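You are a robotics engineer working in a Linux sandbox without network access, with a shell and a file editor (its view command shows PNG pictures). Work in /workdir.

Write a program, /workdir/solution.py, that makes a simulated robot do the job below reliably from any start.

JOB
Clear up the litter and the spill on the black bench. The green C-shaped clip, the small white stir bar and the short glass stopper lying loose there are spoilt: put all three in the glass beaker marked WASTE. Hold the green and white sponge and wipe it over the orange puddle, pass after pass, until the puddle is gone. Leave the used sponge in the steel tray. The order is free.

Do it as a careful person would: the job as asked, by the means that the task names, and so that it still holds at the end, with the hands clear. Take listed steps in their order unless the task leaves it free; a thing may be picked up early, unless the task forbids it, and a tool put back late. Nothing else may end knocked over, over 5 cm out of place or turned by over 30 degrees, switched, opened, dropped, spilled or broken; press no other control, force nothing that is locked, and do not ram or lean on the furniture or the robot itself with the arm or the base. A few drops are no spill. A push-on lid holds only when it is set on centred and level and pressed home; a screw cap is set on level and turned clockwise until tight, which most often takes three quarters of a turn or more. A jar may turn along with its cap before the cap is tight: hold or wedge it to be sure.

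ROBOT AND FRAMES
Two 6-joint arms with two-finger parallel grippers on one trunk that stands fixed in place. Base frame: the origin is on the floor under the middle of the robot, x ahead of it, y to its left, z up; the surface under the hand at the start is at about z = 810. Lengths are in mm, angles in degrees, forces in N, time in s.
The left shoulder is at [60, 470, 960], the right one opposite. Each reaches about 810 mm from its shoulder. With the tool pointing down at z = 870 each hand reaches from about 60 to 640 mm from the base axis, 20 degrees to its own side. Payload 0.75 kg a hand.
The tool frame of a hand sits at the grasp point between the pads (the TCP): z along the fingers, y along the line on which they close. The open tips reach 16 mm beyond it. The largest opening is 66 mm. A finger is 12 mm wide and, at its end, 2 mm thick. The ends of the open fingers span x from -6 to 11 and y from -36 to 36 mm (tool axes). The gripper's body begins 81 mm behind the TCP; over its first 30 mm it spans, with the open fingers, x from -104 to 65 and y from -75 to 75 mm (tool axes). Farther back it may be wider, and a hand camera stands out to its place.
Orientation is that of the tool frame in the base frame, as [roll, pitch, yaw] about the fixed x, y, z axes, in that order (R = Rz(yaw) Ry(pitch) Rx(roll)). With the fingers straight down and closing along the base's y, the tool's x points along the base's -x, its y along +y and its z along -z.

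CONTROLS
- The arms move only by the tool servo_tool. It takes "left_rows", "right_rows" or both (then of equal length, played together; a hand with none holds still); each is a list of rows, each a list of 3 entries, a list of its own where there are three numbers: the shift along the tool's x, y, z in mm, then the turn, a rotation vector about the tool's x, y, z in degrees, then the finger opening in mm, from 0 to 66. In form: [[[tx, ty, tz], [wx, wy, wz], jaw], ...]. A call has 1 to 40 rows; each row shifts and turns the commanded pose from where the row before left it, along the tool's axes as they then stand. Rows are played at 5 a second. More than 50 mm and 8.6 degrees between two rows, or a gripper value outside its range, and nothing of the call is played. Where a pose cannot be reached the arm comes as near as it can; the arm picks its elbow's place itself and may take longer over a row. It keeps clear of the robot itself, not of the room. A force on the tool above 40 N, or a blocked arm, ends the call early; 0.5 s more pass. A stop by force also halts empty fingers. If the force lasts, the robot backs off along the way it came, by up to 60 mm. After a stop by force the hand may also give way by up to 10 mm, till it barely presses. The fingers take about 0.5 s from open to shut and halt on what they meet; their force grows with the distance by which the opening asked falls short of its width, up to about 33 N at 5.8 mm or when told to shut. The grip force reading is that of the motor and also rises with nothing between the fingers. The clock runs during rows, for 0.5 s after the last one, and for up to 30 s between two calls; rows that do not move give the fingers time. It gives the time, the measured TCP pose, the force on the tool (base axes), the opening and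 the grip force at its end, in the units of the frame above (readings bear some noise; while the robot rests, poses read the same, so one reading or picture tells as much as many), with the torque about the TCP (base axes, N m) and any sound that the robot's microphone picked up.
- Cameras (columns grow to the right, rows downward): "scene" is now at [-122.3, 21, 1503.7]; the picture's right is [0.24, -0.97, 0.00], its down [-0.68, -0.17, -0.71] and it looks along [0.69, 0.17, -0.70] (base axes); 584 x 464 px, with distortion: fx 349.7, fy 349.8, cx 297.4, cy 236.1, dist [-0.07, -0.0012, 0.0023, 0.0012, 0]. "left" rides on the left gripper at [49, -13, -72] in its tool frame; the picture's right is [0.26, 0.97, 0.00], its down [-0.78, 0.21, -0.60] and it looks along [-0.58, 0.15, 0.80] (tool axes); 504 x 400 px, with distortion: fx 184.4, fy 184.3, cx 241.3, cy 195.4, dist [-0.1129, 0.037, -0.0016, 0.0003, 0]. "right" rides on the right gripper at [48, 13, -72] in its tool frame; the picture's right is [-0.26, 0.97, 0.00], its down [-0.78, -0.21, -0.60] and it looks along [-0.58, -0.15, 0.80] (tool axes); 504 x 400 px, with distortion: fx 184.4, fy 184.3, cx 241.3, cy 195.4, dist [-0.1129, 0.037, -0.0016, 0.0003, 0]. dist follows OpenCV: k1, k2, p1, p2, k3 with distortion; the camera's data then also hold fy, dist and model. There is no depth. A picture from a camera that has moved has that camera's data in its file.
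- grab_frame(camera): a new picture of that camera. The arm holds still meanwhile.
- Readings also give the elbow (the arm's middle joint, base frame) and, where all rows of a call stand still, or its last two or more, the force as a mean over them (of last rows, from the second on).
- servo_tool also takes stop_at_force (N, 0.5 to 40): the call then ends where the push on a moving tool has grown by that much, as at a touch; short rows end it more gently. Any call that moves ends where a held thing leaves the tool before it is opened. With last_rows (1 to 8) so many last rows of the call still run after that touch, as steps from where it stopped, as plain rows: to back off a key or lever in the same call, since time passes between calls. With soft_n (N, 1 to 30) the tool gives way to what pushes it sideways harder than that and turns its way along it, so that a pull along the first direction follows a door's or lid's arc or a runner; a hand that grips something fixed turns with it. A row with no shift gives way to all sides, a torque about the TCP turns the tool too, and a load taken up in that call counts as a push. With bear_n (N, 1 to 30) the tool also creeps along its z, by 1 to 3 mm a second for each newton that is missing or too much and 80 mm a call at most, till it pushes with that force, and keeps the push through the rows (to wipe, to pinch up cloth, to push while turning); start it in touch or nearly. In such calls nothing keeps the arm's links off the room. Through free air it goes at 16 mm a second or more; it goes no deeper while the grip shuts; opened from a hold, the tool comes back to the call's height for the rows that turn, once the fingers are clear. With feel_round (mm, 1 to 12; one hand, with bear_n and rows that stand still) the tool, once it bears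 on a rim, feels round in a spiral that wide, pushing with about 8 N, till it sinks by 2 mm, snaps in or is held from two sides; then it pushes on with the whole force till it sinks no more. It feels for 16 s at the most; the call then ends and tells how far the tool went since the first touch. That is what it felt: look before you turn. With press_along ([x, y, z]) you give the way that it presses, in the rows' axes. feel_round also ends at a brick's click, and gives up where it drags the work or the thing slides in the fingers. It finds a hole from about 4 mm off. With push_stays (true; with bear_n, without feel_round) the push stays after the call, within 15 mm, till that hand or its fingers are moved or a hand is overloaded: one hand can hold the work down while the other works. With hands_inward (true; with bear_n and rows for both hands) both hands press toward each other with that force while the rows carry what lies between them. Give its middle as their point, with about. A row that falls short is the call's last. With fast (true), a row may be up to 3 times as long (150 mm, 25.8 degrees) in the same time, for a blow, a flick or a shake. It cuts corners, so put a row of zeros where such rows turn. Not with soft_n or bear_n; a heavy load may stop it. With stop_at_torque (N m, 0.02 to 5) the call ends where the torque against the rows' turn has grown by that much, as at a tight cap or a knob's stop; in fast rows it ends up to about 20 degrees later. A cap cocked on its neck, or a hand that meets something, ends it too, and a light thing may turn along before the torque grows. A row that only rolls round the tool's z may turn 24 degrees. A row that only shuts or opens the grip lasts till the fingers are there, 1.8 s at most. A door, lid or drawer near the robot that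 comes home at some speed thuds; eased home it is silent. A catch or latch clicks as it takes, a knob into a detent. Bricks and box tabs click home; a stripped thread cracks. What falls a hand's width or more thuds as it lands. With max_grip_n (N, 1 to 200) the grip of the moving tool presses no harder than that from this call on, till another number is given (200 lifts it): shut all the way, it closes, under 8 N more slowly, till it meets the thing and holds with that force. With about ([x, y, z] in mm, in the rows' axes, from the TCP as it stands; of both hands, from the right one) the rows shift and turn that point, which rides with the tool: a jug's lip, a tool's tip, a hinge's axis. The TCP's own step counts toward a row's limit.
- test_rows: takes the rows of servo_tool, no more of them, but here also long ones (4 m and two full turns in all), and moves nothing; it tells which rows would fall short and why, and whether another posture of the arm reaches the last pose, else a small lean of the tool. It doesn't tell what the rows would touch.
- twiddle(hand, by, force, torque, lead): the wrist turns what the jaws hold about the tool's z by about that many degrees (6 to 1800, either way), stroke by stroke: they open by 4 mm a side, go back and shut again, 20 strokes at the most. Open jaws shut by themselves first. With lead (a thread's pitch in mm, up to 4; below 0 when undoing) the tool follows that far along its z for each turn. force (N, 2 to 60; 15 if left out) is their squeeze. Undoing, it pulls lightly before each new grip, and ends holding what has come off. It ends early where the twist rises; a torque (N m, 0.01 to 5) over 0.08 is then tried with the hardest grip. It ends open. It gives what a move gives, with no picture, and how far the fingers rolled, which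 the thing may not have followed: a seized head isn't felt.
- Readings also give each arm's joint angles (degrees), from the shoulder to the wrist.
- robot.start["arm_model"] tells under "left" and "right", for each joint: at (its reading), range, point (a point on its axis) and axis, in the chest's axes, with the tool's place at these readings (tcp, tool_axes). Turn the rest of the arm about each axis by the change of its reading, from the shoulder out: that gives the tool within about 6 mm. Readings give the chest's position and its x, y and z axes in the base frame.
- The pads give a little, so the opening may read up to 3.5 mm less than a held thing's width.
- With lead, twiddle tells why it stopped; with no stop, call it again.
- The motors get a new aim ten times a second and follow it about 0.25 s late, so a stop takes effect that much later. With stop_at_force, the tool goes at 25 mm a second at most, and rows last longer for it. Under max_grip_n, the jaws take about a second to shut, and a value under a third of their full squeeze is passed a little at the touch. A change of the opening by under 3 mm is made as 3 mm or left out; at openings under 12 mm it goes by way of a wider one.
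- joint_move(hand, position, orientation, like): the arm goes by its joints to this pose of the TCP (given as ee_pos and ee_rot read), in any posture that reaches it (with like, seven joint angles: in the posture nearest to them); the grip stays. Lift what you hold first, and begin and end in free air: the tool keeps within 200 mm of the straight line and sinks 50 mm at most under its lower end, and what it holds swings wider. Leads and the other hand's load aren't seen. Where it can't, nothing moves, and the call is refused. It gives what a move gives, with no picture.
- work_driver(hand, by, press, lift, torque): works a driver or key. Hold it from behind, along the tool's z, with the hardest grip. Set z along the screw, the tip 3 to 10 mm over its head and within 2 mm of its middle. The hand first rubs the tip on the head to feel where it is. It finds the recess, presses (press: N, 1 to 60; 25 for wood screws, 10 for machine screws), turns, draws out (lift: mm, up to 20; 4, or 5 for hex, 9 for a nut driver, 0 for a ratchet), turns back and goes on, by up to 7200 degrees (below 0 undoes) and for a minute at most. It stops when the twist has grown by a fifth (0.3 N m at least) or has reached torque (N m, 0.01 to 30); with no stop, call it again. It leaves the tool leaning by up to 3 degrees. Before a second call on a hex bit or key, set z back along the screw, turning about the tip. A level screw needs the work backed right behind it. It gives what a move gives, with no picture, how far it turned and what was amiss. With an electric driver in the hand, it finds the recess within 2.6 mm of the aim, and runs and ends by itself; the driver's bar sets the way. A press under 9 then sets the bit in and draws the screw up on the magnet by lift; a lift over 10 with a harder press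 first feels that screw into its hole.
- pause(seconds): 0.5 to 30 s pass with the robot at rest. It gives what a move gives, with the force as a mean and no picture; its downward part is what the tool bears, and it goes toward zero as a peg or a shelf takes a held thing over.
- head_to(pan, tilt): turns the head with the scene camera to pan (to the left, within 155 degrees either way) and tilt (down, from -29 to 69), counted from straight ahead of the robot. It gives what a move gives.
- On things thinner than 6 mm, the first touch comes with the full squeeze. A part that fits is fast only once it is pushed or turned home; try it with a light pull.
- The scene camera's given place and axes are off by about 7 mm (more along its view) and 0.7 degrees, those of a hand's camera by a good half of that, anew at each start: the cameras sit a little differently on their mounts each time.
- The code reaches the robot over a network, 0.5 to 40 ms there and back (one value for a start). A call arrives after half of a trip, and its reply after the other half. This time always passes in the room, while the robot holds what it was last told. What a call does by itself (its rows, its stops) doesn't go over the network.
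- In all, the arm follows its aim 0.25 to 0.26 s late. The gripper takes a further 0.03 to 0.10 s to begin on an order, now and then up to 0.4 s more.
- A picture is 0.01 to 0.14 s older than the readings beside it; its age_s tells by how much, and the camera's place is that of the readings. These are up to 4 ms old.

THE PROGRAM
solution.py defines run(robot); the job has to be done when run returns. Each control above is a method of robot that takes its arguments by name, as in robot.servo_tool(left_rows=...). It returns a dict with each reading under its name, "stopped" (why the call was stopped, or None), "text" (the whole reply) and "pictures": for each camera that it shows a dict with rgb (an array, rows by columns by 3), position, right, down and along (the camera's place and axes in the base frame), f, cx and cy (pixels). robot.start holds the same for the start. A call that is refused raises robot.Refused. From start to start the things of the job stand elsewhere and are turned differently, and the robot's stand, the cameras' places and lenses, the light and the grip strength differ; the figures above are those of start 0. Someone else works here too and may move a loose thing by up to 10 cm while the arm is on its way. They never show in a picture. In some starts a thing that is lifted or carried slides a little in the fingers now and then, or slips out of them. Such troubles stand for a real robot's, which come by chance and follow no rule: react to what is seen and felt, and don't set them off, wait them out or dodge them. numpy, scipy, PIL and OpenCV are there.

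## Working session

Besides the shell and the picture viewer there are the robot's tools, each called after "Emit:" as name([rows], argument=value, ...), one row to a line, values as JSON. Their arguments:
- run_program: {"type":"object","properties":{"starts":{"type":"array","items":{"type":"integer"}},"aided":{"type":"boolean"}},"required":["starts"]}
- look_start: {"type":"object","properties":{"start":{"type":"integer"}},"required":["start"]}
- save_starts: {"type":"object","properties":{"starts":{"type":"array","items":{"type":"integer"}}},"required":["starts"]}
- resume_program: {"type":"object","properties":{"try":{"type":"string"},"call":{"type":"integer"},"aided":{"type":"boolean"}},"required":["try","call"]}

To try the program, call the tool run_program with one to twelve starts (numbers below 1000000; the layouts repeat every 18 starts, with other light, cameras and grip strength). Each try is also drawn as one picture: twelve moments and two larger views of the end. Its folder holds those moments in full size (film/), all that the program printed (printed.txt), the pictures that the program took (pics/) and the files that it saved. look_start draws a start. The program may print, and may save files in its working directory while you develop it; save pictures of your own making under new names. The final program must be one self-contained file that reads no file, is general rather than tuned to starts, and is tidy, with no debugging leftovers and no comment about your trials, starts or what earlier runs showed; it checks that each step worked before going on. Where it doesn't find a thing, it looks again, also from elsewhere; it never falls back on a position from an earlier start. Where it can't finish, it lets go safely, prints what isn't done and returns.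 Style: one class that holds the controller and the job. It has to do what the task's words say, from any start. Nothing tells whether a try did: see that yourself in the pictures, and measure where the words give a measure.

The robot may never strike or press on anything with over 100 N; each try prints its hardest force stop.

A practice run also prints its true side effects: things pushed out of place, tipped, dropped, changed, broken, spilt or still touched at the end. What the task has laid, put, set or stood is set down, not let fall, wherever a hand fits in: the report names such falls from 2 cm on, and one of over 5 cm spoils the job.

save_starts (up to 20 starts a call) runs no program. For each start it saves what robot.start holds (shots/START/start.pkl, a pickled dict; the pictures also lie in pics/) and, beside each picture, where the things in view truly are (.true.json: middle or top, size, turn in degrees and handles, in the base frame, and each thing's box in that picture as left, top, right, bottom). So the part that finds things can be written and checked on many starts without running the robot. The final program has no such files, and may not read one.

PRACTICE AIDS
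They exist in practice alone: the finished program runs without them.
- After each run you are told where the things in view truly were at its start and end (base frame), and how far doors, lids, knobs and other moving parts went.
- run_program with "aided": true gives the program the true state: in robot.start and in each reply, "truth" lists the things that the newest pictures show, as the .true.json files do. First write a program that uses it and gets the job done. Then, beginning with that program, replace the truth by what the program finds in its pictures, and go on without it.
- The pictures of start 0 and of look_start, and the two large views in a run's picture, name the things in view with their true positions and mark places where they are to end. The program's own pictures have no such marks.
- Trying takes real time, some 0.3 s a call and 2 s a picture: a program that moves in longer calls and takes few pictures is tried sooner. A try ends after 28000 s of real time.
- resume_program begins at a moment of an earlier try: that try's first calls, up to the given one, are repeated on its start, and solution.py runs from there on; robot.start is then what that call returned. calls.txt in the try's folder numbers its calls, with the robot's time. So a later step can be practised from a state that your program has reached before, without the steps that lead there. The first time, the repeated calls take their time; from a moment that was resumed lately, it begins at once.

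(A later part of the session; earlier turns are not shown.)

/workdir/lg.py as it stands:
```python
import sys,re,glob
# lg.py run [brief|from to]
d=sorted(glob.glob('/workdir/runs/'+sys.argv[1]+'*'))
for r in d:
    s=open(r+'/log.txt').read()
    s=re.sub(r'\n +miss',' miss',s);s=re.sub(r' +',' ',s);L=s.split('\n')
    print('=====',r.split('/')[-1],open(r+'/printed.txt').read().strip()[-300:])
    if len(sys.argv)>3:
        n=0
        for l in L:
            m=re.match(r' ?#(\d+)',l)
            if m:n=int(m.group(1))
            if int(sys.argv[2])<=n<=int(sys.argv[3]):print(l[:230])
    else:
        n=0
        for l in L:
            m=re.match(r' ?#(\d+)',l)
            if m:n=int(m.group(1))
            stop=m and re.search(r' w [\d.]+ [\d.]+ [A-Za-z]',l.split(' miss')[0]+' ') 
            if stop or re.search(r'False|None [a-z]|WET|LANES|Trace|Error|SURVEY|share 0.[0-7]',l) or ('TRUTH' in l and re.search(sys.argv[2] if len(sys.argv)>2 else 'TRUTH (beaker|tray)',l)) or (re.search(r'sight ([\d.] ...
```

Emit:
run_program(starts=[100,101,102,103,104,105,106,107,108])

```text
start 100: the program ran to its end; ended at 255 s after 208 calls; force stops 0; side effects: none; picture: runs/019_start100/film.png
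truly, at the start (base frame, mm): joint clip middle [268.0, 251.0, 816.0], turned -167.0 degrees; waste beaker middle [560.0, 305.0, 863.0], turned 52.0 degrees; stir bar middle [347.0, 69.0, 814.0], turned 31.0 degrees; glass stopper middle [253.0, 183.0, 828.0], turned 180.0 degrees; sponge middle [336.0, 375.0, 826.0]; steel tray top [305.0, -100.0, 813.0], turned -90.0 degrees; drying frame middle [520.0, -672.0, 928.0], turned -90.0 degrees
truly, at the end (base frame, mm): joint clip middle [576.0, 322.0, 829.0], turned 153.0 degrees; waste beaker middle [560.0, 305.0, 863.0], turned 52.0 degrees; stir bar middle [573.0, 280.0, 818.0], turned 22.0 degrees; glass stopper middle [561.0, 304.0, 832.0], turned -138.0 degrees; sponge middle [302.0, -82.0, 830.0]; steel tray top [305.0, -99.0, 813.0], turned -90.0 degrees; calculator 0 key middle [521.0, 123.0, 826.0], slid to -0.0 (shut 0.0, open 2.0); calculator point key middle [517.0, 94.0, 826.0], slid to -0.0 (shut 0.0, open 2.0); calculator 1 key middle [545.0, 120.0, 828.0], slid to -0.0 (shut 0.0, open 2.0); calculator 2 key middle [540.0, 91.0, 828.0], slid to -0.0 (shut 0.0, open 2.0); calculator equals key middle [513.0, 65.0, 826.0], slid to -0.0 (shut 0.0, open 2.0); calculator 4 key middle [568.0, 117.0, 830.0], slid to -0.0 (shut 0.0, open 2.0); calculator 5 key middle [564.0, 88.0, 830.0], slid to -0.0 (shut 0.0, open 2.0); calculator 3 key middle [536.0, 62.0, 828.0], slid to -0.0 (shut 0.0, open 2.0); calculator 7 key middle [591.0, 114.0, 832.0], slid to -0.0 (shut 0.0, open 2.0); calculator plus key middle [509.0, 36.0, 826.0], slid to -0.0 (shut 0.0, open 2.0)
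truly, parts that move: calculator 0 key slides from 0 (shut) to 2 (open) mm: -0 at the start, -0 to -0 on the way, -0 at the end; calculator 1 key slides from 0 (shut) to 2 (open) mm: -0 at the start, -0 to -0 on the way, -0 at the end; calculator point key slides from 0 (shut) to 2 (open) mm: -0 at the start, -0 to -0 on the way, -0 at the end; calculator 4 key slides from 0 (shut) to 2 (open) mm: -0 at the start, -0 to -0 on the way, -0 at the end; calculator 2 key slides from 0 (shut) to 2 (open) mm: -0 at the start, -0 to -0 on the way, -0 at the end; calculator 7 key slides from 0 (shut) to 2 (open) mm: -0 at the start, -0 to -0 on the way, -0 at the end; calculator equals key slides from 0 (shut) to 2 (open) mm: -0 at the start, -0 to -0 on the way, -0 at the end; calculator 5 key slides from 0 (shut) to 2 (open) mm: -0 at the start, -0 to -0 on the way, -0 at the end
All done.

start 101: the program ran to its end; ended at 259 s after 208 calls; force stops 0; side effects: none; picture: runs/019_start101/film.png
truly, at the start (base frame, mm): joint clip middle [329.0, 332.0, 816.0], turned 60.0 degrees; waste beaker middle [597.0, 244.0, 863.0], turned -37.0 degrees; stir bar middle [417.0, 132.0, 814.0], turned -3.0 degrees; glass stopper middle [343.0, 65.0, 828.0], turned 137.0 degrees; sponge middle [459.0, 360.0, 826.0]; steel tray top [355.0, -100.0, 813.0], turned -90.0 degrees; drying frame middle [570.0, -672.0, 928.0], turned -90.0 degrees; calculator 0 key middle [571.0, 123.0, 826.0], slid to -0.0 (shut 0.0, open 2.0)
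truly, at the end (base frame, mm): joint clip middle [595.0, 220.0, 820.0], turned 125.0 degrees; waste beaker middle [599.0, 241.0, 863.0], turned -37.0 degrees; glass stopper middle [584.0, 249.0, 832.0], turned 157.0 degrees; sponge middle [349.0, -75.0, 830.0]; steel tray top [355.0, -100.0, 813.0], turned -90.0 degrees; calculator 0 key middle [571.0, 123.0, 826.0], slid to -0.0 (shut 0.0, open 2.0); calculator point key middle [567.0, 94.0, 826.0], slid to -0.0 (shut 0.0, open 2.0); calculator 1 key middle [595.0, 120.0, 828.0], slid to -0.0 (shut 0.0, open 2.0); calculator equals key middle [563.0, 65.0, 826.0], slid to -0.0 (shut 0.0, open 2.0); calculator 2 key middle [590.0, 91.0, 828.0], slid to -0.0 (shut 0.0, open 2.0); calculator 4 key middle [618.0, 117.0, 830.0], slid to -0.0 (shut 0.0, open 2.0); calculator 3 key middle [586.0, 62.0, 828.0], slid to -0.0 (shut 0.0, open 2.0); calculator plus key middle [559.0, 36.0, 826.0], slid to -0.0 (shut 0.0, open 2.0); calculator 5 key middle [614.0, 88.0, 830.0], slid to -0.0 (shut 0.0, open 2.0); calculator 7 key middle [641.0, 114.0, 832.0], slid to -0.0 (shut 0.0, open 2.0); calculator minus key middle [582.0, 33.0, 828.0], slid to -0.0 (shut 0.0, open 2.0)
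truly, parts that move: calculator 0 key slides from 0 (shut) to 2 (open) mm: -0 at the start, -0 to -0 on the way, -0 at the end; calculator 1 key slides from 0 (shut) to 2 (open) mm: -0 at the start, -0 to -0 on the way, -0 at the end; calculator point key slides from 0 (shut) to 2 (open) mm: -0 at the start, -0 to -0 on the way, -0 at the end; calculator 4 key slides from 0 (shut) to 2 (open) mm: -0 at the start, -0 to -0 on the way, -0 at the end; calculator 2 key slides from 0 (shut) to 2 (open) mm: -0 at the start, -0 to -0 on the way, -0 at the end; calculator equals key slides from 0 (shut) to 2 (open) mm: -0 at the start, -0 to -0 on the way, -0 at the end; calculator 5 key slides from 0 (shut) to 2 (open) mm: -0 at the start, -0 to -0 on the way, -0 at the end; calculator 7 key slides from 0 (shut) to 2 (open) mm: -0 at the start, -0 to -0 on the way, -0 at the end
All done.

start 102: the program ran to its end; ended at 280 s after 235 calls; force stops 0; side effects: none; picture: runs/019_start102/film.png
truly, at the start (base frame, mm): joint clip middle [252.0, 106.0, 816.0], turned -178.0 degrees; waste beaker middle [513.0, 273.0, 863.0], turned 147.0 degrees; stir bar middle [325.0, 166.0, 814.0], turned 150.0 degrees; glass stopper middle [275.0, 29.0, 828.0], turned 176.0 degrees; sponge middle [310.0, 327.0, 826.0]; steel tray top [305.0, -150.0, 813.0], turned -90.0 degrees; drying frame middle [520.0, -722.0, 928.0], turned -90.0 degrees
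truly, at the end (base frame, mm): joint clip middle [493.0, 294.0, 828.0], turned 51.0 degrees; waste beaker middle [511.0, 275.0, 863.0], turned 147.0 degrees; stir bar middle [522.0, 298.0, 818.0], turned -19.0 degrees; glass stopper middle [510.0, 273.0, 827.0], turned -136.0 degrees; sponge middle [306.0, -138.0, 830.0]; steel tray top [303.0, -147.0, 813.0], turned -90.0 degrees; calculator 0 key middle [521.0, 73.0, 826.0], slid to -0.0 (shut 0.0, open 2.0); calculator 1 key middle [545.0, 70.0, 828.0], slid to -0.0 (shut 0.0, open 2.0); calculator point key middle [517.0, 44.0, 826.0], slid to -0.0 (shut 0.0, open 2.0); calculator 4 key middle [568.0, 67.0, 830.0], slid to -0.0 (shut 0.0, open 2.0); calculator 2 key middle [540.0, 41.0, 828.0], slid to -0.0 (shut 0.0, open 2.0); calculator equals key middle [513.0, 15.0, 826.0], slid to -0.0 (shut 0.0, open 2.0); calculator 5 key middle [564.0, 38.0, 830.0], slid to -0.0 (shut 0.0, open 2.0); calculator 7 key middle [591.0, 64.0, 832.0], slid to -0.0 (shut 0.0, open 2.0); calculator 3 key middle [536.0, 12.0, 828.0], slid to -0.0 (shut 0.0, open 2.0); calculator 8 key middle [587.0, 35.0, 832.0], slid to -0.0 (shut 0.0, open 2.0)
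truly, parts that move: calculator 0 key slides from 0 (shut) to 2 (open) mm: -0 at the start, -0 to -0 on the way, -0 at the end; calculator 1 key slides from 0 (shut) to 2 (open) mm: -0 at the start, -0 to -0 on the way, -0 at the end; calculator point key slides from 0 (shut) to 2 (open) mm: -0 at the start, -0 to -0 on the way, -0 at the end; calculator 4 key slides from 0 (shut) to 2 (open) mm: -0 at the start, -0 to -0 on the way, -0 at the end; calculator 2 key slides from 0 (shut) to 2 (open) mm: -0 at the start, -0 to -0 on the way, -0 at the end; calculator 7 key slides from 0 (shut) to 2 (open) mm: -0 at the start, -0 to -0 on the way, -0 at the end; calculator 5 key slides from 0 (shut) to 2 (open) mm: -0 at the start, -0 to -0 on the way, -0 at the end; calculator equals key slides from 0 (shut) to 2 (open) mm: -0 at the start, -0 to -0 on the way, -0 at the end
All done.

start 103: the program ran to its end; ended at 764 s after 640 calls; force stops 0; side effects: none; picture: runs/019_start103/film.png
truly, at the start (base frame, mm): joint clip middle [315.0, 107.0, 816.0], turned 94.0 degrees; waste beaker middle [494.0, 256.0, 863.0], turned 99.0 degrees; stir bar middle [405.0, 79.0, 814.0], turned 168.0 degrees; glass stopper middle [259.0, 77.0, 828.0], turned 91.0 degrees; sponge middle [294.0, 209.0, 826.0]; steel tray top [305.0, -150.0, 813.0], turned -90.0 degrees; drying frame middle [520.0, -722.0, 928.0], turned -90.0 degrees; record sheet middle [525.0, 525.0, 810.0], its own corners [[382.0, 638.0, 810.0], [371.0, 428.0, 810.0], [668.0, 412.0, 810.0], [679.0, 622.0, 810.0]], 100% lying open; crystallising dish middle [765.0, 468.0, 1156.0], turned -153.0 degrees; wide-mouth bottle middle [740.0, 360.0, 917.0], turned -130.0 degrees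; calculator 0 key middle [521.0, 73.0, 826.0], slid to -0.0 (shut 0.0, open 2.0); calculator 1 key middle [545.0, 70.0, 828.0], slid to -0.0 (shut 0.0, open 2.0); calculator point key middle [517.0, 44.0, 826.0], slid to -0.0 (shut 0.0, open 2.0); calculator 2 key middle [540.0, 41.0, 828.0], slid to -0.0 (shut 0.0, open 2.0); calculator 7 key middle [591.0, 64.0, 832.0], slid to -0.0 (shut 0.0, open 2.0); measuring cylinder middle [735.0, 482.0, 890.0], turned -130.0 degrees
truly, at the end (base frame, mm): joint clip middle [508.0, 247.0, 820.0], turned 150.0 degrees; waste beaker middle [494.0, 256.0, 863.0], turned 99.0 degrees; stir bar middle [506.0, 246.0, 824.0], turned -38.0 degrees; glass stopper middle [259.0, 77.0, 828.0], turned 91.0 degrees; sponge middle [339.0, 294.0, 826.0]; steel tray top [305.0, -150.0, 813.0], turned -90.0 degrees; calculator 0 key middle [521.0, 73.0, 826.0], slid to -0.0 (shut 0.0, open 2.0); calculator 1 key middle [545.0, 70.0, 828.0], slid to -0.0 (shut 0.0, open 2.0); calculator point key middle [517.0, 44.0, 826.0], slid to -0.0 (shut 0.0, open 2.0); calculator 4 key middle [568.0, 67.0, 830.0], slid to -0.0 (shut 0.0, open 2.0); calculator 2 key middle [540.0, 41.0, 828.0], slid to -0.0 (shut 0.0, open 2.0); calculator equals key middle [513.0, 15.0, 826.0], slid to -0.0 (shut 0.0, open 2.0); calculator 5 key middle [564.0, 38.0, 830.0], slid to -0.0 (shut 0.0, open 2.0); calculator 7 key middle [591.0, 64.0, 832.0], slid to -0.0 (shut 0.0, open 2.0); calculator 3 key middle [536.0, 12.0, 828.0], slid to -0.0 (shut 0.0, open 2.0); calculator plus key middle [509.0, -14.0, 826.0], slid to -0.0 (shut 0.0, open 2.0)
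truly, parts that move: calculator 0 key slides from 0 (shut) to 2 (open) mm: -0 at the start, -0 to -0 on the way, -0 at the end; calculator 1 key slides from 0 (shut) to 2 (open) mm: -0 at the start, -0 to -0 on the way, -0 at the end; calculator point key slides from 0 (shut) to 2 (open) mm: -0 at the start, -0 to -0 on the way, -0 at the end; calculator 2 key slides from 0 (shut) to 2 (open) mm: -0 at the start, -0 to -0 on the way, -0 at the end; calculator 7 key slides from 0 (shut) to 2 (open) mm: -0 at the start, -0 to -0 on the way, -0 at the end; calculator 5 key slides from 0 (shut) to 2 (open) mm: -0 at the start, -0 to -0 on the way, -0 at the end; calculator equals key slides from 0 (shut) to 2 (open) mm: -0 at the start, -0 to -0 on the way, -0 at the end; calculator 3 key slides from 0 (shut) to 2 (open) mm: -0 at the start, -0 to -0 on the way, -0 at the end
Not done: the stopper is not known to be in the beaker; the puddle is not wiped up; the sponge is not in the tray

start 104: the program ran to its end; ended at 247 s after 202 calls; force stops 0; side effects: none; picture: runs/019_start104/film.png
truly, at the start (base frame, mm): joint clip middle [278.0, 258.0, 816.0], turned 111.0 degrees; waste beaker middle [480.0, 337.0, 863.0], turned 31.0 degrees; stir bar middle [273.0, 178.0, 814.0], turned -22.0 degrees; glass stopper middle [425.0, 69.0, 828.0], turned 150.0 degrees; sponge middle [341.0, 342.0, 826.0]; steel tray top [305.0, -100.0, 813.0], turned -90.0 degrees; drying frame middle [520.0, -672.0, 928.0], turned -90.0 degrees
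truly, at the end (base frame, mm): joint clip middle [502.0, 341.0, 828.0], turned 87.0 degrees; waste beaker middle [483.0, 336.0, 863.0], turned 31.0 degrees; glass stopper middle [477.0, 338.0, 832.0], turned 174.0 degrees; sponge middle [300.0, -93.0, 830.0]; steel tray top [305.0, -100.0, 813.0], turned -90.0 degrees; calculator 0 key middle [521.0, 123.0, 826.0], slid to -0.0 (shut 0.0, open 2.0); calculator point key middle [517.0, 94.0, 826.0], slid to -0.0 (shut 0.0, open 2.0); calculator 1 key middle [545.0, 120.0, 828.0], slid to -0.0 (shut 0.0, open 2.0); calculator 2 key middle [540.0, 91.0, 828.0], slid to -0.0 (shut 0.0, open 2.0); calculator 4 key middle [568.0, 117.0, 830.0], slid to -0.0 (shut 0.0, open 2.0); calculator equals key middle [513.0, 65.0, 826.0], slid to -0.0 (shut 0.0, open 2.0); calculator 5 key middle [564.0, 88.0, 830.0], slid to -0.0 (shut 0.0, open 2.0); calculator 3 key middle [536.0, 62.0, 828.0], slid to -0.0 (shut 0.0, open 2.0); calculator 7 key middle [591.0, 114.0, 832.0], slid to -0.0 (shut 0.0, open 2.0); calculator plus key middle [509.0, 36.0, 826.0], slid to -0.0 (shut 0.0, open 2.0); calculator 6 key middle [560.0, 59.0, 830.0], slid to -0.0 (shut 0.0, open 2.0)
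truly, parts that move: calculator 0 key slides from 0 (shut) to 2 (open) mm: -0 at the start, -0 to -0 on the way, -0 at the end; calculator 1 key slides from 0 (shut) to 2 (open) mm: -0 at the start, -0 to -0 on the way, -0 at the end; calculator point key slides from 0 (shut) to 2 (open) mm: -0 at the start, -0 to -0 on the way, -0 at the end; calculator 4 key slides from 0 (shut) to 2 (open) mm: -0 at the start, -0 to -0 on the way, -0 at the end; calculator 2 key slides from 0 (shut) to 2 (open) mm: -0 at the start, -0 to -0 on the way, -0 at the end; calculator 7 key slides from 0 (shut) to 2 (open) mm: -0 at the start, -0 to -0 on the way, -0 at the end; calculator equals key slides from 0 (shut) to 2 (open) mm: -0 at the start, -0 to -0 on the way, -0 at the end; calculator 5 key slides from 0 (shut) to 2 (open) mm: -0 at the start, -0 to -0 on the way, -0 at the end
All done.

start 105: the program ran to its end; ended at 283 s after 223 calls; force stops 0; side effects: none; picture: runs/019_start105/film.png
truly, at the start (base frame, mm): joint clip middle [288.0, 101.0, 816.0], turned 158.0 degrees; waste beaker middle [591.0, 349.0, 863.0], turned 6.0 degrees; stir bar middle [377.0, 23.0, 814.0], turned -90.0 degrees; glass stopper middle [395.0, 81.0, 828.0], turned 37.0 degrees; sponge middle [293.0, 267.0, 826.0]; steel tray top [305.0, -150.0, 813.0], turned -90.0 degrees; calculator 0 key middle [521.0, 73.0, 826.0], slid to -0.0 (shut 0.0, open 2.0); drying frame middle [520.0, -722.0, 928.0], turned -90.0 degrees; calculator 1 key middle [545.0, 70.0, 828.0], slid to -0.0 (shut 0.0, open 2.0); calculator point key middle [517.0, 44.0, 826.0], slid to -0.0 (shut 0.0, open 2.0); calculator 2 key middle [540.0, 41.0, 828.0], slid to -0.0 (shut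 0.0, open 2.0); calculator 4 key middle [568.0, 67.0, 830.0], slid to -0.0 (shut 0.0, open 2.0); calculator equals key middle [513.0, 15.0, 826.0], slid to -0.0 (shut 0.0, open 2.0); calculator 5 key middle [564.0, 38.0, 830.0], slid to -0.0 (shut 0.0, open 2.0); calculator 3 key middle [536.0, 12.0, 828.0], slid to -0.0 (shut 0.0, open 2.0); calculator 7 key middle [591.0, 64.0, 832.0], slid to -0.0 (shut 0.0, open 2.0)
truly, at the end (base frame, mm): joint clip middle [585.0, 330.0, 823.0], turned 107.0 degrees; waste beaker middle [592.0, 349.0, 863.0], turned 6.0 degrees; stir bar middle [586.0, 337.0, 818.0], turned -73.0 degrees; glass stopper middle [603.0, 353.0, 832.0], turned 73.0 degrees; sponge middle [304.0, -137.0, 830.0]; steel tray top [305.0, -149.0, 813.0], turned -90.0 degrees; calculator 0 key middle [521.0, 73.0, 826.0], slid to -0.0 (shut 0.0, open 2.0); calculator 1 key middle [545.0, 70.0, 828.0], slid to -0.0 (shut 0.0, open 2.0); calculator point key middle [517.0, 44.0, 826.0], slid to -0.0 (shut 0.0, open 2.0); calculator 4 key middle [568.0, 67.0, 830.0], slid to -0.0 (shut 0.0, open 2.0); calculator 2 key middle [540.0, 41.0, 828.0], slid to -0.0 (shut 0.0, open 2.0); calculator equals key middle [513.0, 15.0, 826.0], slid to -0.0 (shut 0.0, open 2.0); calculator 5 key middle [564.0, 38.0, 830.0], slid to -0.0 (shut 0.0, open 2.0); calculator 7 key middle [591.0, 64.0, 832.0], slid to -0.0 (shut 0.0, open 2.0); calculator 3 key middle [536.0, 12.0, 828.0], slid to -0.0 (shut 0.0, open 2.0); calculator plus key middle [509.0, -14.0, 826.0], slid to -0.0 (shut 0.0, open 2.0)
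truly, parts that move: calculator 0 key slides from 0 (shut) to 2 (open) mm: -0 at the start, -0 to -0 on the way, -0 at the end; calculator 1 key slides from 0 (shut) to 2 (open) mm: -0 at the start, -0 to -0 on the way, -0 at the end; calculator point key slides from 0 (shut) to 2 (open) mm: -0 at the start, -0 to -0 on the way, -0 at the end; calculator 2 key slides from 0 (shut) to 2 (open) mm: -0 at the start, -0 to -0 on the way, -0 at the end; calculator 4 key slides from 0 (shut) to 2 (open) mm: -0 at the start, -0 to -0 on the way, -0 at the end; calculator equals key slides from 0 (shut) to 2 (open) mm: -0 at the start, -0 to -0 on the way, -0 at the end; calculator 5 key slides from 0 (shut) to 2 (open) mm: -0 at the start, -0 to -0 on the way, -0 at the end; calculator 3 key slides from 0 (shut) to 2 (open) mm: -0 at the start, -0 to -0 on the way, -0 at the end
All done.

start 106: the program ran to its end; ended at 273 s after 228 calls; force stops 0; side effects: none; picture: runs/019_start106/film.png
truly, at the start (base frame, mm): joint clip middle [324.0, 237.0, 816.0], turned -160.0 degrees; waste beaker middle [579.0, 238.0, 863.0], turned 1.0 degrees; stir bar middle [417.0, 29.0, 814.0], turned 134.0 degrees; glass stopper middle [322.0, 11.0, 828.0], turned 58.0 degrees; sponge middle [418.0, 298.0, 826.0]; steel tray top [305.0, -150.0, 813.0], turned -90.0 degrees; drying frame middle [520.0, -722.0, 928.0], turned -90.0 degrees; calculator 0 key middle [521.0, 73.0, 826.0], slid to -0.0 (shut 0.0, open 2.0); calculator point key middle [517.0, 44.0, 826.0], slid to -0.0 (shut 0.0, open 2.0); calculator 1 key middle [545.0, 70.0, 828.0], slid to -0.0 (shut 0.0, open 2.0); calculator equals key middle [513.0, 15.0, 826.0], slid to -0.0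 (shut 0.0, open 2.0); calculator 2 key middle [540.0, 41.0, 828.0], slid to -0.0 (shut 0.0, open 2.0); calculator 4 key middle [568.0, 67.0, 830.0], slid to -0.0 (shut 0.0, open 2.0); calculator plus key middle [509.0, -14.0, 826.0], slid to -0.0 (shut 0.0, open 2.0); calculator 3 key middle [536.0, 12.0, 828.0], slid to -0.0 (shut 0.0, open 2.0)
truly, at the end (base frame, mm): joint clip middle [586.0, 256.0, 820.0], turned 127.0 degrees; waste beaker middle [577.0, 239.0, 863.0], turned 1.0 degrees; stir bar middle [558.0, 262.0, 818.0], turned -140.0 degrees; glass stopper middle [581.0, 228.0, 828.0], turned 74.0 degrees; sponge middle [302.0, -132.0, 830.0]; steel tray top [305.0, -150.0, 813.0], turned -90.0 degrees; calculator 0 key middle [521.0, 73.0, 826.0], slid to -0.0 (shut 0.0, open 2.0); calculator 1 key middle [545.0, 70.0, 828.0], slid to -0.0 (shut 0.0, open 2.0); calculator point key middle [517.0, 44.0, 826.0], slid to -0.0 (shut 0.0, open 2.0); calculator 4 key middle [568.0, 67.0, 830.0], slid to -0.0 (shut 0.0, open 2.0); calculator 2 key middle [540.0, 41.0, 828.0], slid to -0.0 (shut 0.0, open 2.0); calculator equals key middle [513.0, 15.0, 826.0], slid to -0.0 (shut 0.0, open 2.0); calculator 5 key middle [564.0, 38.0, 830.0], slid to -0.0 (shut 0.0, open 2.0); calculator 7 key middle [591.0, 64.0, 832.0], slid to -0.0 (shut 0.0, open 2.0); calculator 3 key middle [536.0, 12.0, 828.0], slid to -0.0 (shut 0.0, open 2.0); calculator plus key middle [509.0, -14.0, 826.0], slid to -0.0 (shut 0.0, open 2.0)
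truly, parts that move: calculator 0 key slides from 0 (shut) to 2 (open) mm: -0 at the start, -0 to -0 on the way, -0 at the end; calculator point key slides from 0 (shut) to 2 (open) mm: -0 at the start, -0 to -0 on the way, -0 at the end; calculator 1 key slides from 0 (shut) to 2 (open) mm: -0 at the start, -0 to -0 on the way, -0 at the end; calculator equals key slides from 0 (shut) to 2 (open) mm: -0 at the start, -0 to -0 on the way, -0 at the end; calculator 2 key slides from 0 (shut) to 2 (open) mm: -0 at the start, -0 to -0 on the way, -0 at the end; calculator 4 key slides from 0 (shut) to 2 (open) mm: -0 at the start, -0 to -0 on the way, -0 at the end; calculator plus key slides from 0 (shut) to 2 (open) mm: -0 at the start, -0 to -0 on the way, -0 at the end; calculator 3 key slides from 0 (shut) to 2 (open) mm: -0 at the start, -0 to -0 on the way, -0 at the end
All done.

start 107: the program ran to its end; ended at 282 s after 222 calls; force stops 0; side effects: none; picture: runs/019_start107/film.png
truly, at the start (base frame, mm): joint clip middle [267.0, 120.0, 816.0], turned 157.0 degrees; waste beaker middle [485.0, 392.0, 863.0], turned -98.0 degrees; stir bar middle [426.0, 35.0, 814.0], turned -133.0 degrees; glass stopper middle [277.0, 52.0, 828.0], turned 98.0 degrees; sponge middle [288.0, 400.0, 826.0]; steel tray top [305.0, -100.0, 813.0], turned -90.0 degrees; drying frame middle [520.0, -672.0, 928.0], turned -90.0 degrees
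truly, at the end (base frame, mm): joint clip middle [503.0, 404.0, 820.0], turned 28.0 degrees; waste beaker middle [488.0, 391.0, 863.0], turned -97.0 degrees; stir bar middle [490.0, 370.0, 818.0], turned -127.0 degrees; glass stopper middle [477.0, 391.0, 832.0], turned 139.0 degrees; sponge middle [301.0, -92.0, 830.0]; steel tray top [305.0, -100.0, 813.0], turned -90.0 degrees; calculator 0 key middle [521.0, 123.0, 826.0], slid to -0.0 (shut 0.0, open 2.0); calculator point key middle [517.0, 94.0, 826.0], slid to -0.0 (shut 0.0, open 2.0); calculator 1 key middle [545.0, 120.0, 828.0], slid to -0.0 (shut 0.0, open 2.0); calculator 2 key middle [540.0, 91.0, 828.0], slid to -0.0 (shut 0.0, open 2.0); calculator equals key middle [513.0, 65.0, 826.0], slid to -0.0 (shut 0.0, open 2.0); calculator 4 key middle [568.0, 117.0, 830.0], slid to -0.0 (shut 0.0, open 2.0); calculator 5 key middle [564.0, 88.0, 830.0], slid to -0.0 (shut 0.0, open 2.0); calculator 3 key middle [536.0, 62.0, 828.0], slid to -0.0 (shut 0.0, open 2.0); calculator 7 key middle [591.0, 114.0, 832.0], slid to -0.0 (shut 0.0, open 2.0); calculator plus key middle [509.0, 36.0, 826.0], slid to -0.0 (shut 0.0, open 2.0)
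truly, parts that move: calculator 0 key slides from 0 (shut) to 2 (open) mm: -0 at the start, -0 to -0 on the way, -0 at the end; calculator 1 key slides from 0 (shut) to 2 (open) mm: -0 at the start, -0 to -0 on the way, -0 at the end; calculator point key slides from 0 (shut) to 2 (open) mm: -0 at the start, -0 to -0 on the way, -0 at the end; calculator 4 key slides from 0 (shut) to 2 (open) mm: -0 at the start, -0 to -0 on the way, -0 at the end; calculator 2 key slides from 0 (shut) to 2 (open) mm: -0 at the start, -0 to -0 on the way, -0 at the end; calculator 7 key slides from 0 (shut) to 2 (open) mm: -0 at the start, -0 to -0 on the way, -0 at the end; calculator equals key slides from 0 (shut) to 2 (open) mm: -0 at the start, -0 to -0 on the way, -0 at the end; calculator 5 key slides from 0 (shut) to 2 (open) mm: -0 at the start, -0 to -0 on the way, -0 at the end
All done.

start 108: the program ran to its end; ended at 257 s after 212 calls; force stops 0; side effects: none; picture: runs/019_start108/film.png
truly, at the start (base frame, mm): joint clip middle [276.0, 99.0, 816.0], turned -74.0 degrees; waste beaker middle [535.0, 263.0, 863.0], turned -123.0 degrees; stir bar middle [344.0, 61.0, 814.0], turned -145.0 degrees; glass stopper middle [391.0, 92.0, 828.0], turned 96.0 degrees; sponge middle [289.0, 338.0, 826.0]; steel tray top [305.0, -150.0, 813.0], turned -90.0 degrees; drying frame middle [520.0, -722.0, 928.0], turned -90.0 degrees; record sheet middle [525.0, 525.0, 810.0], its own corners [[382.0, 638.0, 810.0], [371.0, 428.0, 810.0], [668.0, 412.0, 810.0], [679.0, 622.0, 810.0]], 100% lying open; calculator 0 key middle [521.0, 73.0, 826.0], slid to -0.0 (shut 0.0, open 2.0); crystallising dish middle [765.0, 468.0, 1156.0], turned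 -153.0 degrees; wide-mouth bottle middle [740.0, 360.0, 917.0], turned -130.0 degrees; calculator 1 key middle [545.0, 70.0, 828.0], slid to -0.0 (shut 0.0, open 2.0); calculator point key middle [517.0, 44.0, 826.0], slid to -0.0 (shut 0.0, open 2.0); calculator 4 key middle [568.0, 67.0, 830.0], slid to -0.0 (shut 0.0, open 2.0); calculator 2 key middle [540.0, 41.0, 828.0], slid to -0.0 (shut 0.0, open 2.0); calculator 7 key middle [591.0, 64.0, 832.0], slid to -0.0 (shut 0.0, open 2.0)
truly, at the end (base frame, mm): joint clip middle [552.0, 279.0, 830.0], turned -30.0 degrees; waste beaker middle [535.0, 263.0, 863.0], turned -123.0 degrees; glass stopper middle [530.0, 263.0, 832.0], turned 120.0 degrees; sponge middle [302.0, -127.0, 830.0]; steel tray top [304.0, -149.0, 813.0], turned -90.0 degrees; calculator 0 key middle [521.0, 73.0, 826.0], slid to -0.0 (shut 0.0, open 2.0); calculator 1 key middle [545.0, 70.0, 828.0], slid to -0.0 (shut 0.0, open 2.0); calculator point key middle [517.0, 44.0, 826.0], slid to -0.0 (shut 0.0, open 2.0); calculator 4 key middle [568.0, 67.0, 830.0], slid to -0.0 (shut 0.0, open 2.0); calculator 2 key middle [540.0, 41.0, 828.0], slid to -0.0 (shut 0.0, open 2.0); calculator equals key middle [513.0, 15.0, 826.0], slid to -0.0 (shut 0.0, open 2.0); calculator 5 key middle [564.0, 38.0, 830.0], slid to -0.0 (shut 0.0, open 2.0); calculator 7 key middle [591.0, 64.0, 832.0], slid to -0.0 (shut 0.0, open 2.0); calculator 3 key middle [536.0, 12.0, 828.0], slid to -0.0 (shut 0.0, open 2.0); calculator plus key middle [509.0, -14.0, 826.0], slid to -0.0 (shut 0.0, open 2.0); calculator 8 key middle [587.0, 35.0, 832.0], slid to -0.0 (shut 0.0, open 2.0)
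truly, parts that move: calculator 0 key slides from 0 (shut) to 2 (open) mm: -0 at the start, -0 to -0 on the way, -0 at the end; calculator 1 key slides from 0 (shut) to 2 (open) mm: -0 at the start, -0 to -0 on the way, -0 at the end; calculator point key slides from 0 (shut) to 2 (open) mm: -0 at the start, -0 to -0 on the way, -0 at the end; calculator 4 key slides from 0 (shut) to 2 (open) mm: -0 at the start, -0 to -0 on the way, -0 at the end; calculator 2 key slides from 0 (shut) to 2 (open) mm: -0 at the start, -0 to -0 on the way, -0 at the end; calculator 7 key slides from 0 (shut) to 2 (open) mm: -0 at the start, -0 to -0 on the way, -0 at the end; calculator equals key slides from 0 (shut) to 2 (open) mm: -0 at the start, -0 to -0 on the way, -0 at the end; calculator 5 key slides from 0 (shut) to 2 (open) mm: -0 at the start, -0 to -0 on the way, -0 at the end
All done.
```

```bash
cd /workdir && python3 lg.py 019 NONE | cut -c1-170; grep -h -E "DENTS|FLAT" runs/019*/log.txt | tr '\n' ';' | cut -c1-1500
```

```text
===== 019_start100 All done.
14 SURVEY ['stopper', 'clip', 'stir bar', 'sponge', 'puddle', 'beaker', 'tray'] views 4 rays 14
17  sight 5.5 stopper [255.9 175.6] grain 1.3 yaw 125 grown 0.6 misfit 0.50 merit 0.83 whole 1 
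110 SURVEY ['sponge', 'tray', 'beaker', 'puddle'] views 4 rays 37
137  WET 7776.0 [400. 216.5]
137  LANES [16, 10, 13] [0, 0, 0] lean 16
184  WET 0.0 
208 SURVEY ['sponge', 'tray'] views 4 rays 45
===== 019_start101 All done.
14 SURVEY ['stopper', 'clip', 'stir bar', 'sponge', 'puddle', 'beaker', 'tray'] views 4 rays 17
107 SURVEY ['sponge', 'tray', 'beaker', 'puddle'] views 4 rays 37
135  WET 7573.5 [457.7 213. ]
135  LANES [17, 10, 11] [0, 0, 0] lean 18
184  WET 0.0 
208 SURVEY ['sponge', 'tray'] views 4 rays 43
===== 019_start102 All done.
14 SURVEY ['stopper', 'clip', 'stir bar', 'sponge', 'puddle', 'beaker', 'tray'] views 4 rays 17
111 SURVEY ['sponge', 'tray', 'beaker', 'puddle'] views 4 rays 39
139  WET 7395.75 [403. 166.9]
139  LANES [12, 10, 11] [0, 0, 0] lean 17
189  WET 22.5 [412.8 214.5]
189  LANES [8] [30] lean 17
210  WET 0.0 
214  sight None tray [ 307.1 -154.3] grain 2.6 yaw 90 grown -0.7 misfit 1.79 merit 0.28 whole 0 
235 SURVEY ['sponge', 'tray'] views 4 rays 46
===== 019_start103 Not done: the stopper is not known to be in the beaker; the puddle is not wiped up; the sponge is not in the tray
24 SURVEY ['stopper', 'clip', 'stir bar', 'sponge', 'puddle', 'beaker', 'tray'] views 9 rays 21
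44 SURVEY ['stopper', 'beaker'] views 9 rays 41
44 < clear_litter False
109 SURVEY ['sponge', 'tray', 'beaker', 'puddle'] views 4 rays 58
131 < straddle False
136  sight 10.4 sponge [290.4 212.8] grain 1.2 yaw 89 grown -0.2 misfit 0.32 merit 0.49 whole 0 
155 < straddle False
160  sight 10.0 sponge [279.9 213.4] grain 1.2 yaw 93 grown -0.2 misfit 0.37 merit 0.49 whole 0 
179 < straddle False
184  sight 9.7 sponge [269.7 213.1] grain 1.2 yaw 98 grown -0.3 misfit 0.53 merit 0.48 whole 0 
203 < straddle False
203 < pick False
213 SURVEY ['sponge', 'tray'] views 4 rays 75
235 < straddle False
240  sight 7.8 sponge [249.3 214.2] grain 1.3 yaw 105 grown -0.6 misfit 0.41 merit 0.48 whole 0 
259 < straddle False
264  sight 9.0 sponge [256.2 218.1] grain 1.3 yaw 109 grown 0.1 misfit 0.41 merit 0.98 whole 1 
283 < straddle False
288  sight 9.5 sponge [264.7 221.9] grain 1.3 yaw 113 grown 0.0 misfit 0.45 merit 0.49 whole 0 
307 < straddle False
307 < pick False
317 SURVEY ['sponge', 'tray'] views 4 rays 93
339 < straddle False
344  sight 8.3 sponge [279.6 230.5] grain 1.3 yaw 120 grown 0.2 misfit 0.48 merit 0.97 whole 1 
363  FLAT False [(np.float64(23.8), 6.5)]
365 < straddle False
370  sight 8.7 sponge [287. 234.7] grain 1.3 yaw 111 grown 0.1 misfit 0.32 merit 0.49 whole 0 
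389 < straddle False
394  sight 7.9 sponge [294.1 238.9] grain 1.2 yaw 115 grown 0.1 misfit 0.41 merit 0.98 whole 1 
413 < straddle False
413 < pick False
423 SURVEY ['sponge', 'tray'] views 4 rays 113
445 < straddle False
450  sight 8.5 sponge [308.6 249.1] grain 1.2 yaw 120 grown 0.2 misfit 0.41 merit 0.49 whole 0 
469 < straddle False
474  sight 7.1 sponge [313.9 253.2] grain 1.2 yaw 123 grown 0.2 misfit 0.40 merit 0.98 whole 1 
493 < straddle False
498  sight 9.8 sponge [321.7 259.1] grain 1.3 yaw 125 grown 0.3 misfit 0.40 merit 0.98 whole 1 
517 < straddle False
517 < pick False
527 SURVEY ['sponge', 'tray'] views 4 rays 133
549 < straddle False
554  sight 10.3 sponge [332.7 273.3] grain 1.3 yaw 132 grown 0.4 misfit 0.29 merit 0.49 whole 0 
573  FLAT False [(np.float64(8.3), 3.8)]
574  #574 t692 9 [330.9 280.2 875.3] F [-2.3 1.1 -1.5] w 28.5 4.4 stopped in row 2 (left hand): the held thing left the tool; the commanded pose is now the measured one
575 < straddle False
580  sight 14.5 sponge [328.4 287.5] grain 1.3 yaw 140 grown 0.1 misfit 0.33 merit 0.49 whole 0 
599 < straddle False
604  sight 9.5 sponge [334.3 294.1] grain 1.3 yaw 140 grown 0.3 misfit 0.31 merit 0.49 whole 0 
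623  FLAT False [(np.float64(4.4), 6.0)]
625  FLAT False [(np.float64(4.8), 6.4)]
627  FLAT False [(np.float64(5.7), 6.8)]
630 < straddle False
630 < pick False
640 SURVEY ['sponge', 'tray'] views 4 rays 152
===== 019_start104 All done.
14 SURVEY ['stopper', 'clip', 'stir bar', 'sponge', 'puddle', 'beaker', 'tray'] views 4 rays 15
107 SURVEY ['sponge', 'tray', 'beaker', 'puddle'] views 4 rays 37
134  WET 7510.5 [397.4 216.3]
134  LANES [12, 10, 9] [30, 30, 30] lean 17
179  WET 0.0 
202 SURVEY ['sponge', 'tray'] views 4 rays 43
===== 019_start105 All done.
22 SURVEY ['stopper', 'clip', 'stir bar', 'sponge', 'puddle', 'beaker', 'tray'] views 8 rays 19
126 SURVEY ['sponge', 'tray', 'beaker', 'puddle'] views 9 rays 41
154  WET 7179.75 [411. 167.1]
154  LANES [16, 10, 11] [0, 0, 0] lean 16
200  WET 0.0 
223 SURVEY ['sponge', 'tray'] views 4 rays 47
===== 019_start106 All done.
14 SURVEY ['stopper', 'clip', 'stir bar', 'sponge', 'puddle', 'beaker', 'tray'] views 4 rays 17
49  sight 49.6 clip [315.1 195.6] grain 0.9 yaw -160 grown 0.6 misfit 0.29 merit 0.89 whole 1 
54  sight 45.3 clip [313.9 150.3] grain 1.2 yaw -159 grown 0.8 misfit 0.24 merit 0.93 whole 1 
128 SURVEY ['sponge', 'tray', 'beaker', 'puddle'] views 4 rays 43
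156  WET 7537.5 [400.4 173.2]
156  LANES [15, 9, 10] [0, 0, 0] lean 17
204  WET 0.0 
228 SURVEY ['sponge', 'tray'] views 4 rays 50
===== 019_start107 All done.
22 SURVEY ['stopper', 'clip', 'stir bar', 'sponge', 'puddle', 'beaker', 'tray'] views 8 rays 17
124 SURVEY ['sponge', 'tray', 'beaker', 'puddle'] views 8 rays 40
152  WET 7103.25 [398.5 221.9]
152  LANES [16, 9, 13] [0, 0, 0] lean 16
198  WET 0.0 
222 SURVEY ['sponge', 'tray'] views 4 rays 44
===== 019_start108 All done.
14 SURVEY ['stopper', 'clip', 'stir bar', 'sponge', 'puddle', 'beaker', 'tray'] views 4 rays 15
114 SURVEY ['sponge', 'tray', 'beaker', 'puddle'] views 4 rays 37
141  WET 7528.5 [411.6 164.4]
141  LANES [16, 9, 13] [0, 0, 0] lean 16
189  WET 0.0 
212 SURVEY ['sponge', 'tray'] views 4 rays 45
   DENTS [1.7 0.4];   FLAT True [(np.float64(1.5), 0.5)];   DENTS [0.8 1. ];   FLAT True [(np.float64(-1.1), 0.6)];   DENTS [0.7 0.4];   FLAT True [(np.float64(-3.9), 2.2)];   DENTS [inf inf];   FLAT True [(np.float64(-1.3), 0.7)];   DENTS [inf inf];   FLAT True [(np.float64(-1.2), 0.6)];   DENTS [inf inf];   FLAT True [(np.float64(-1.2), 0.7)];   DENTS [inf inf];   FLAT True [(np.float64(-1.0), 0.6)];   DENTS [inf inf];   FLAT True [(np.float64(-0.9), 0.6)];   DENTS [inf inf];   FLAT True [(np.float64(-0.8), 0.5)];   DENTS [inf inf];   FLAT True [(np.float64(-0.8), 0.5)];   DENTS [inf inf];   FLAT True [(np.float64(-0.8), 0.5)];   DENTS [inf inf];   FLAT True [(np.float64(-0.9), 0.6)];   DENTS [inf inf];   FLAT False [(np.float64(23.8), 6.5)];   FLAT True [(np.float64(-0.7), 0.6)];   DENTS [inf inf];   FLAT True [(np.float64(-0.9), 0.6)];   DENTS [inf inf];   FLAT True [(np.float64(-1.1), 0.7)];   DENTS [inf inf];   FLAT True [(np.float64(-1.0), 0.8)];   DENTS [inf inf];   FLAT True [(np.float64(-0.9), 0.6)];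   DENTS [inf inf];   FLAT True [(np.float64(-0.9), 0.6)];   DENTS [inf inf];   FLAT True [(np.float64(-0.7), 0.5)];   DENTS [inf inf];   FLAT True [(np.float64(-0.7), 0.6)];   DENTS [inf inf];   FLAT False [(np.float64(8.3), 3.8)];   FLAT True [(np.float64(-17.4), 5.4)];   DENTS [inf inf];   FLAT True [(np.float64(-0.6), 0.6)];   DENTS [inf inf];   FLAT False [(np.float64(4.4), 6.0)];   FLAT False [(np.float64(4.8), 6.4)];   FLAT False [(np.float64(5.7), 6.8)];   FLAT T
```

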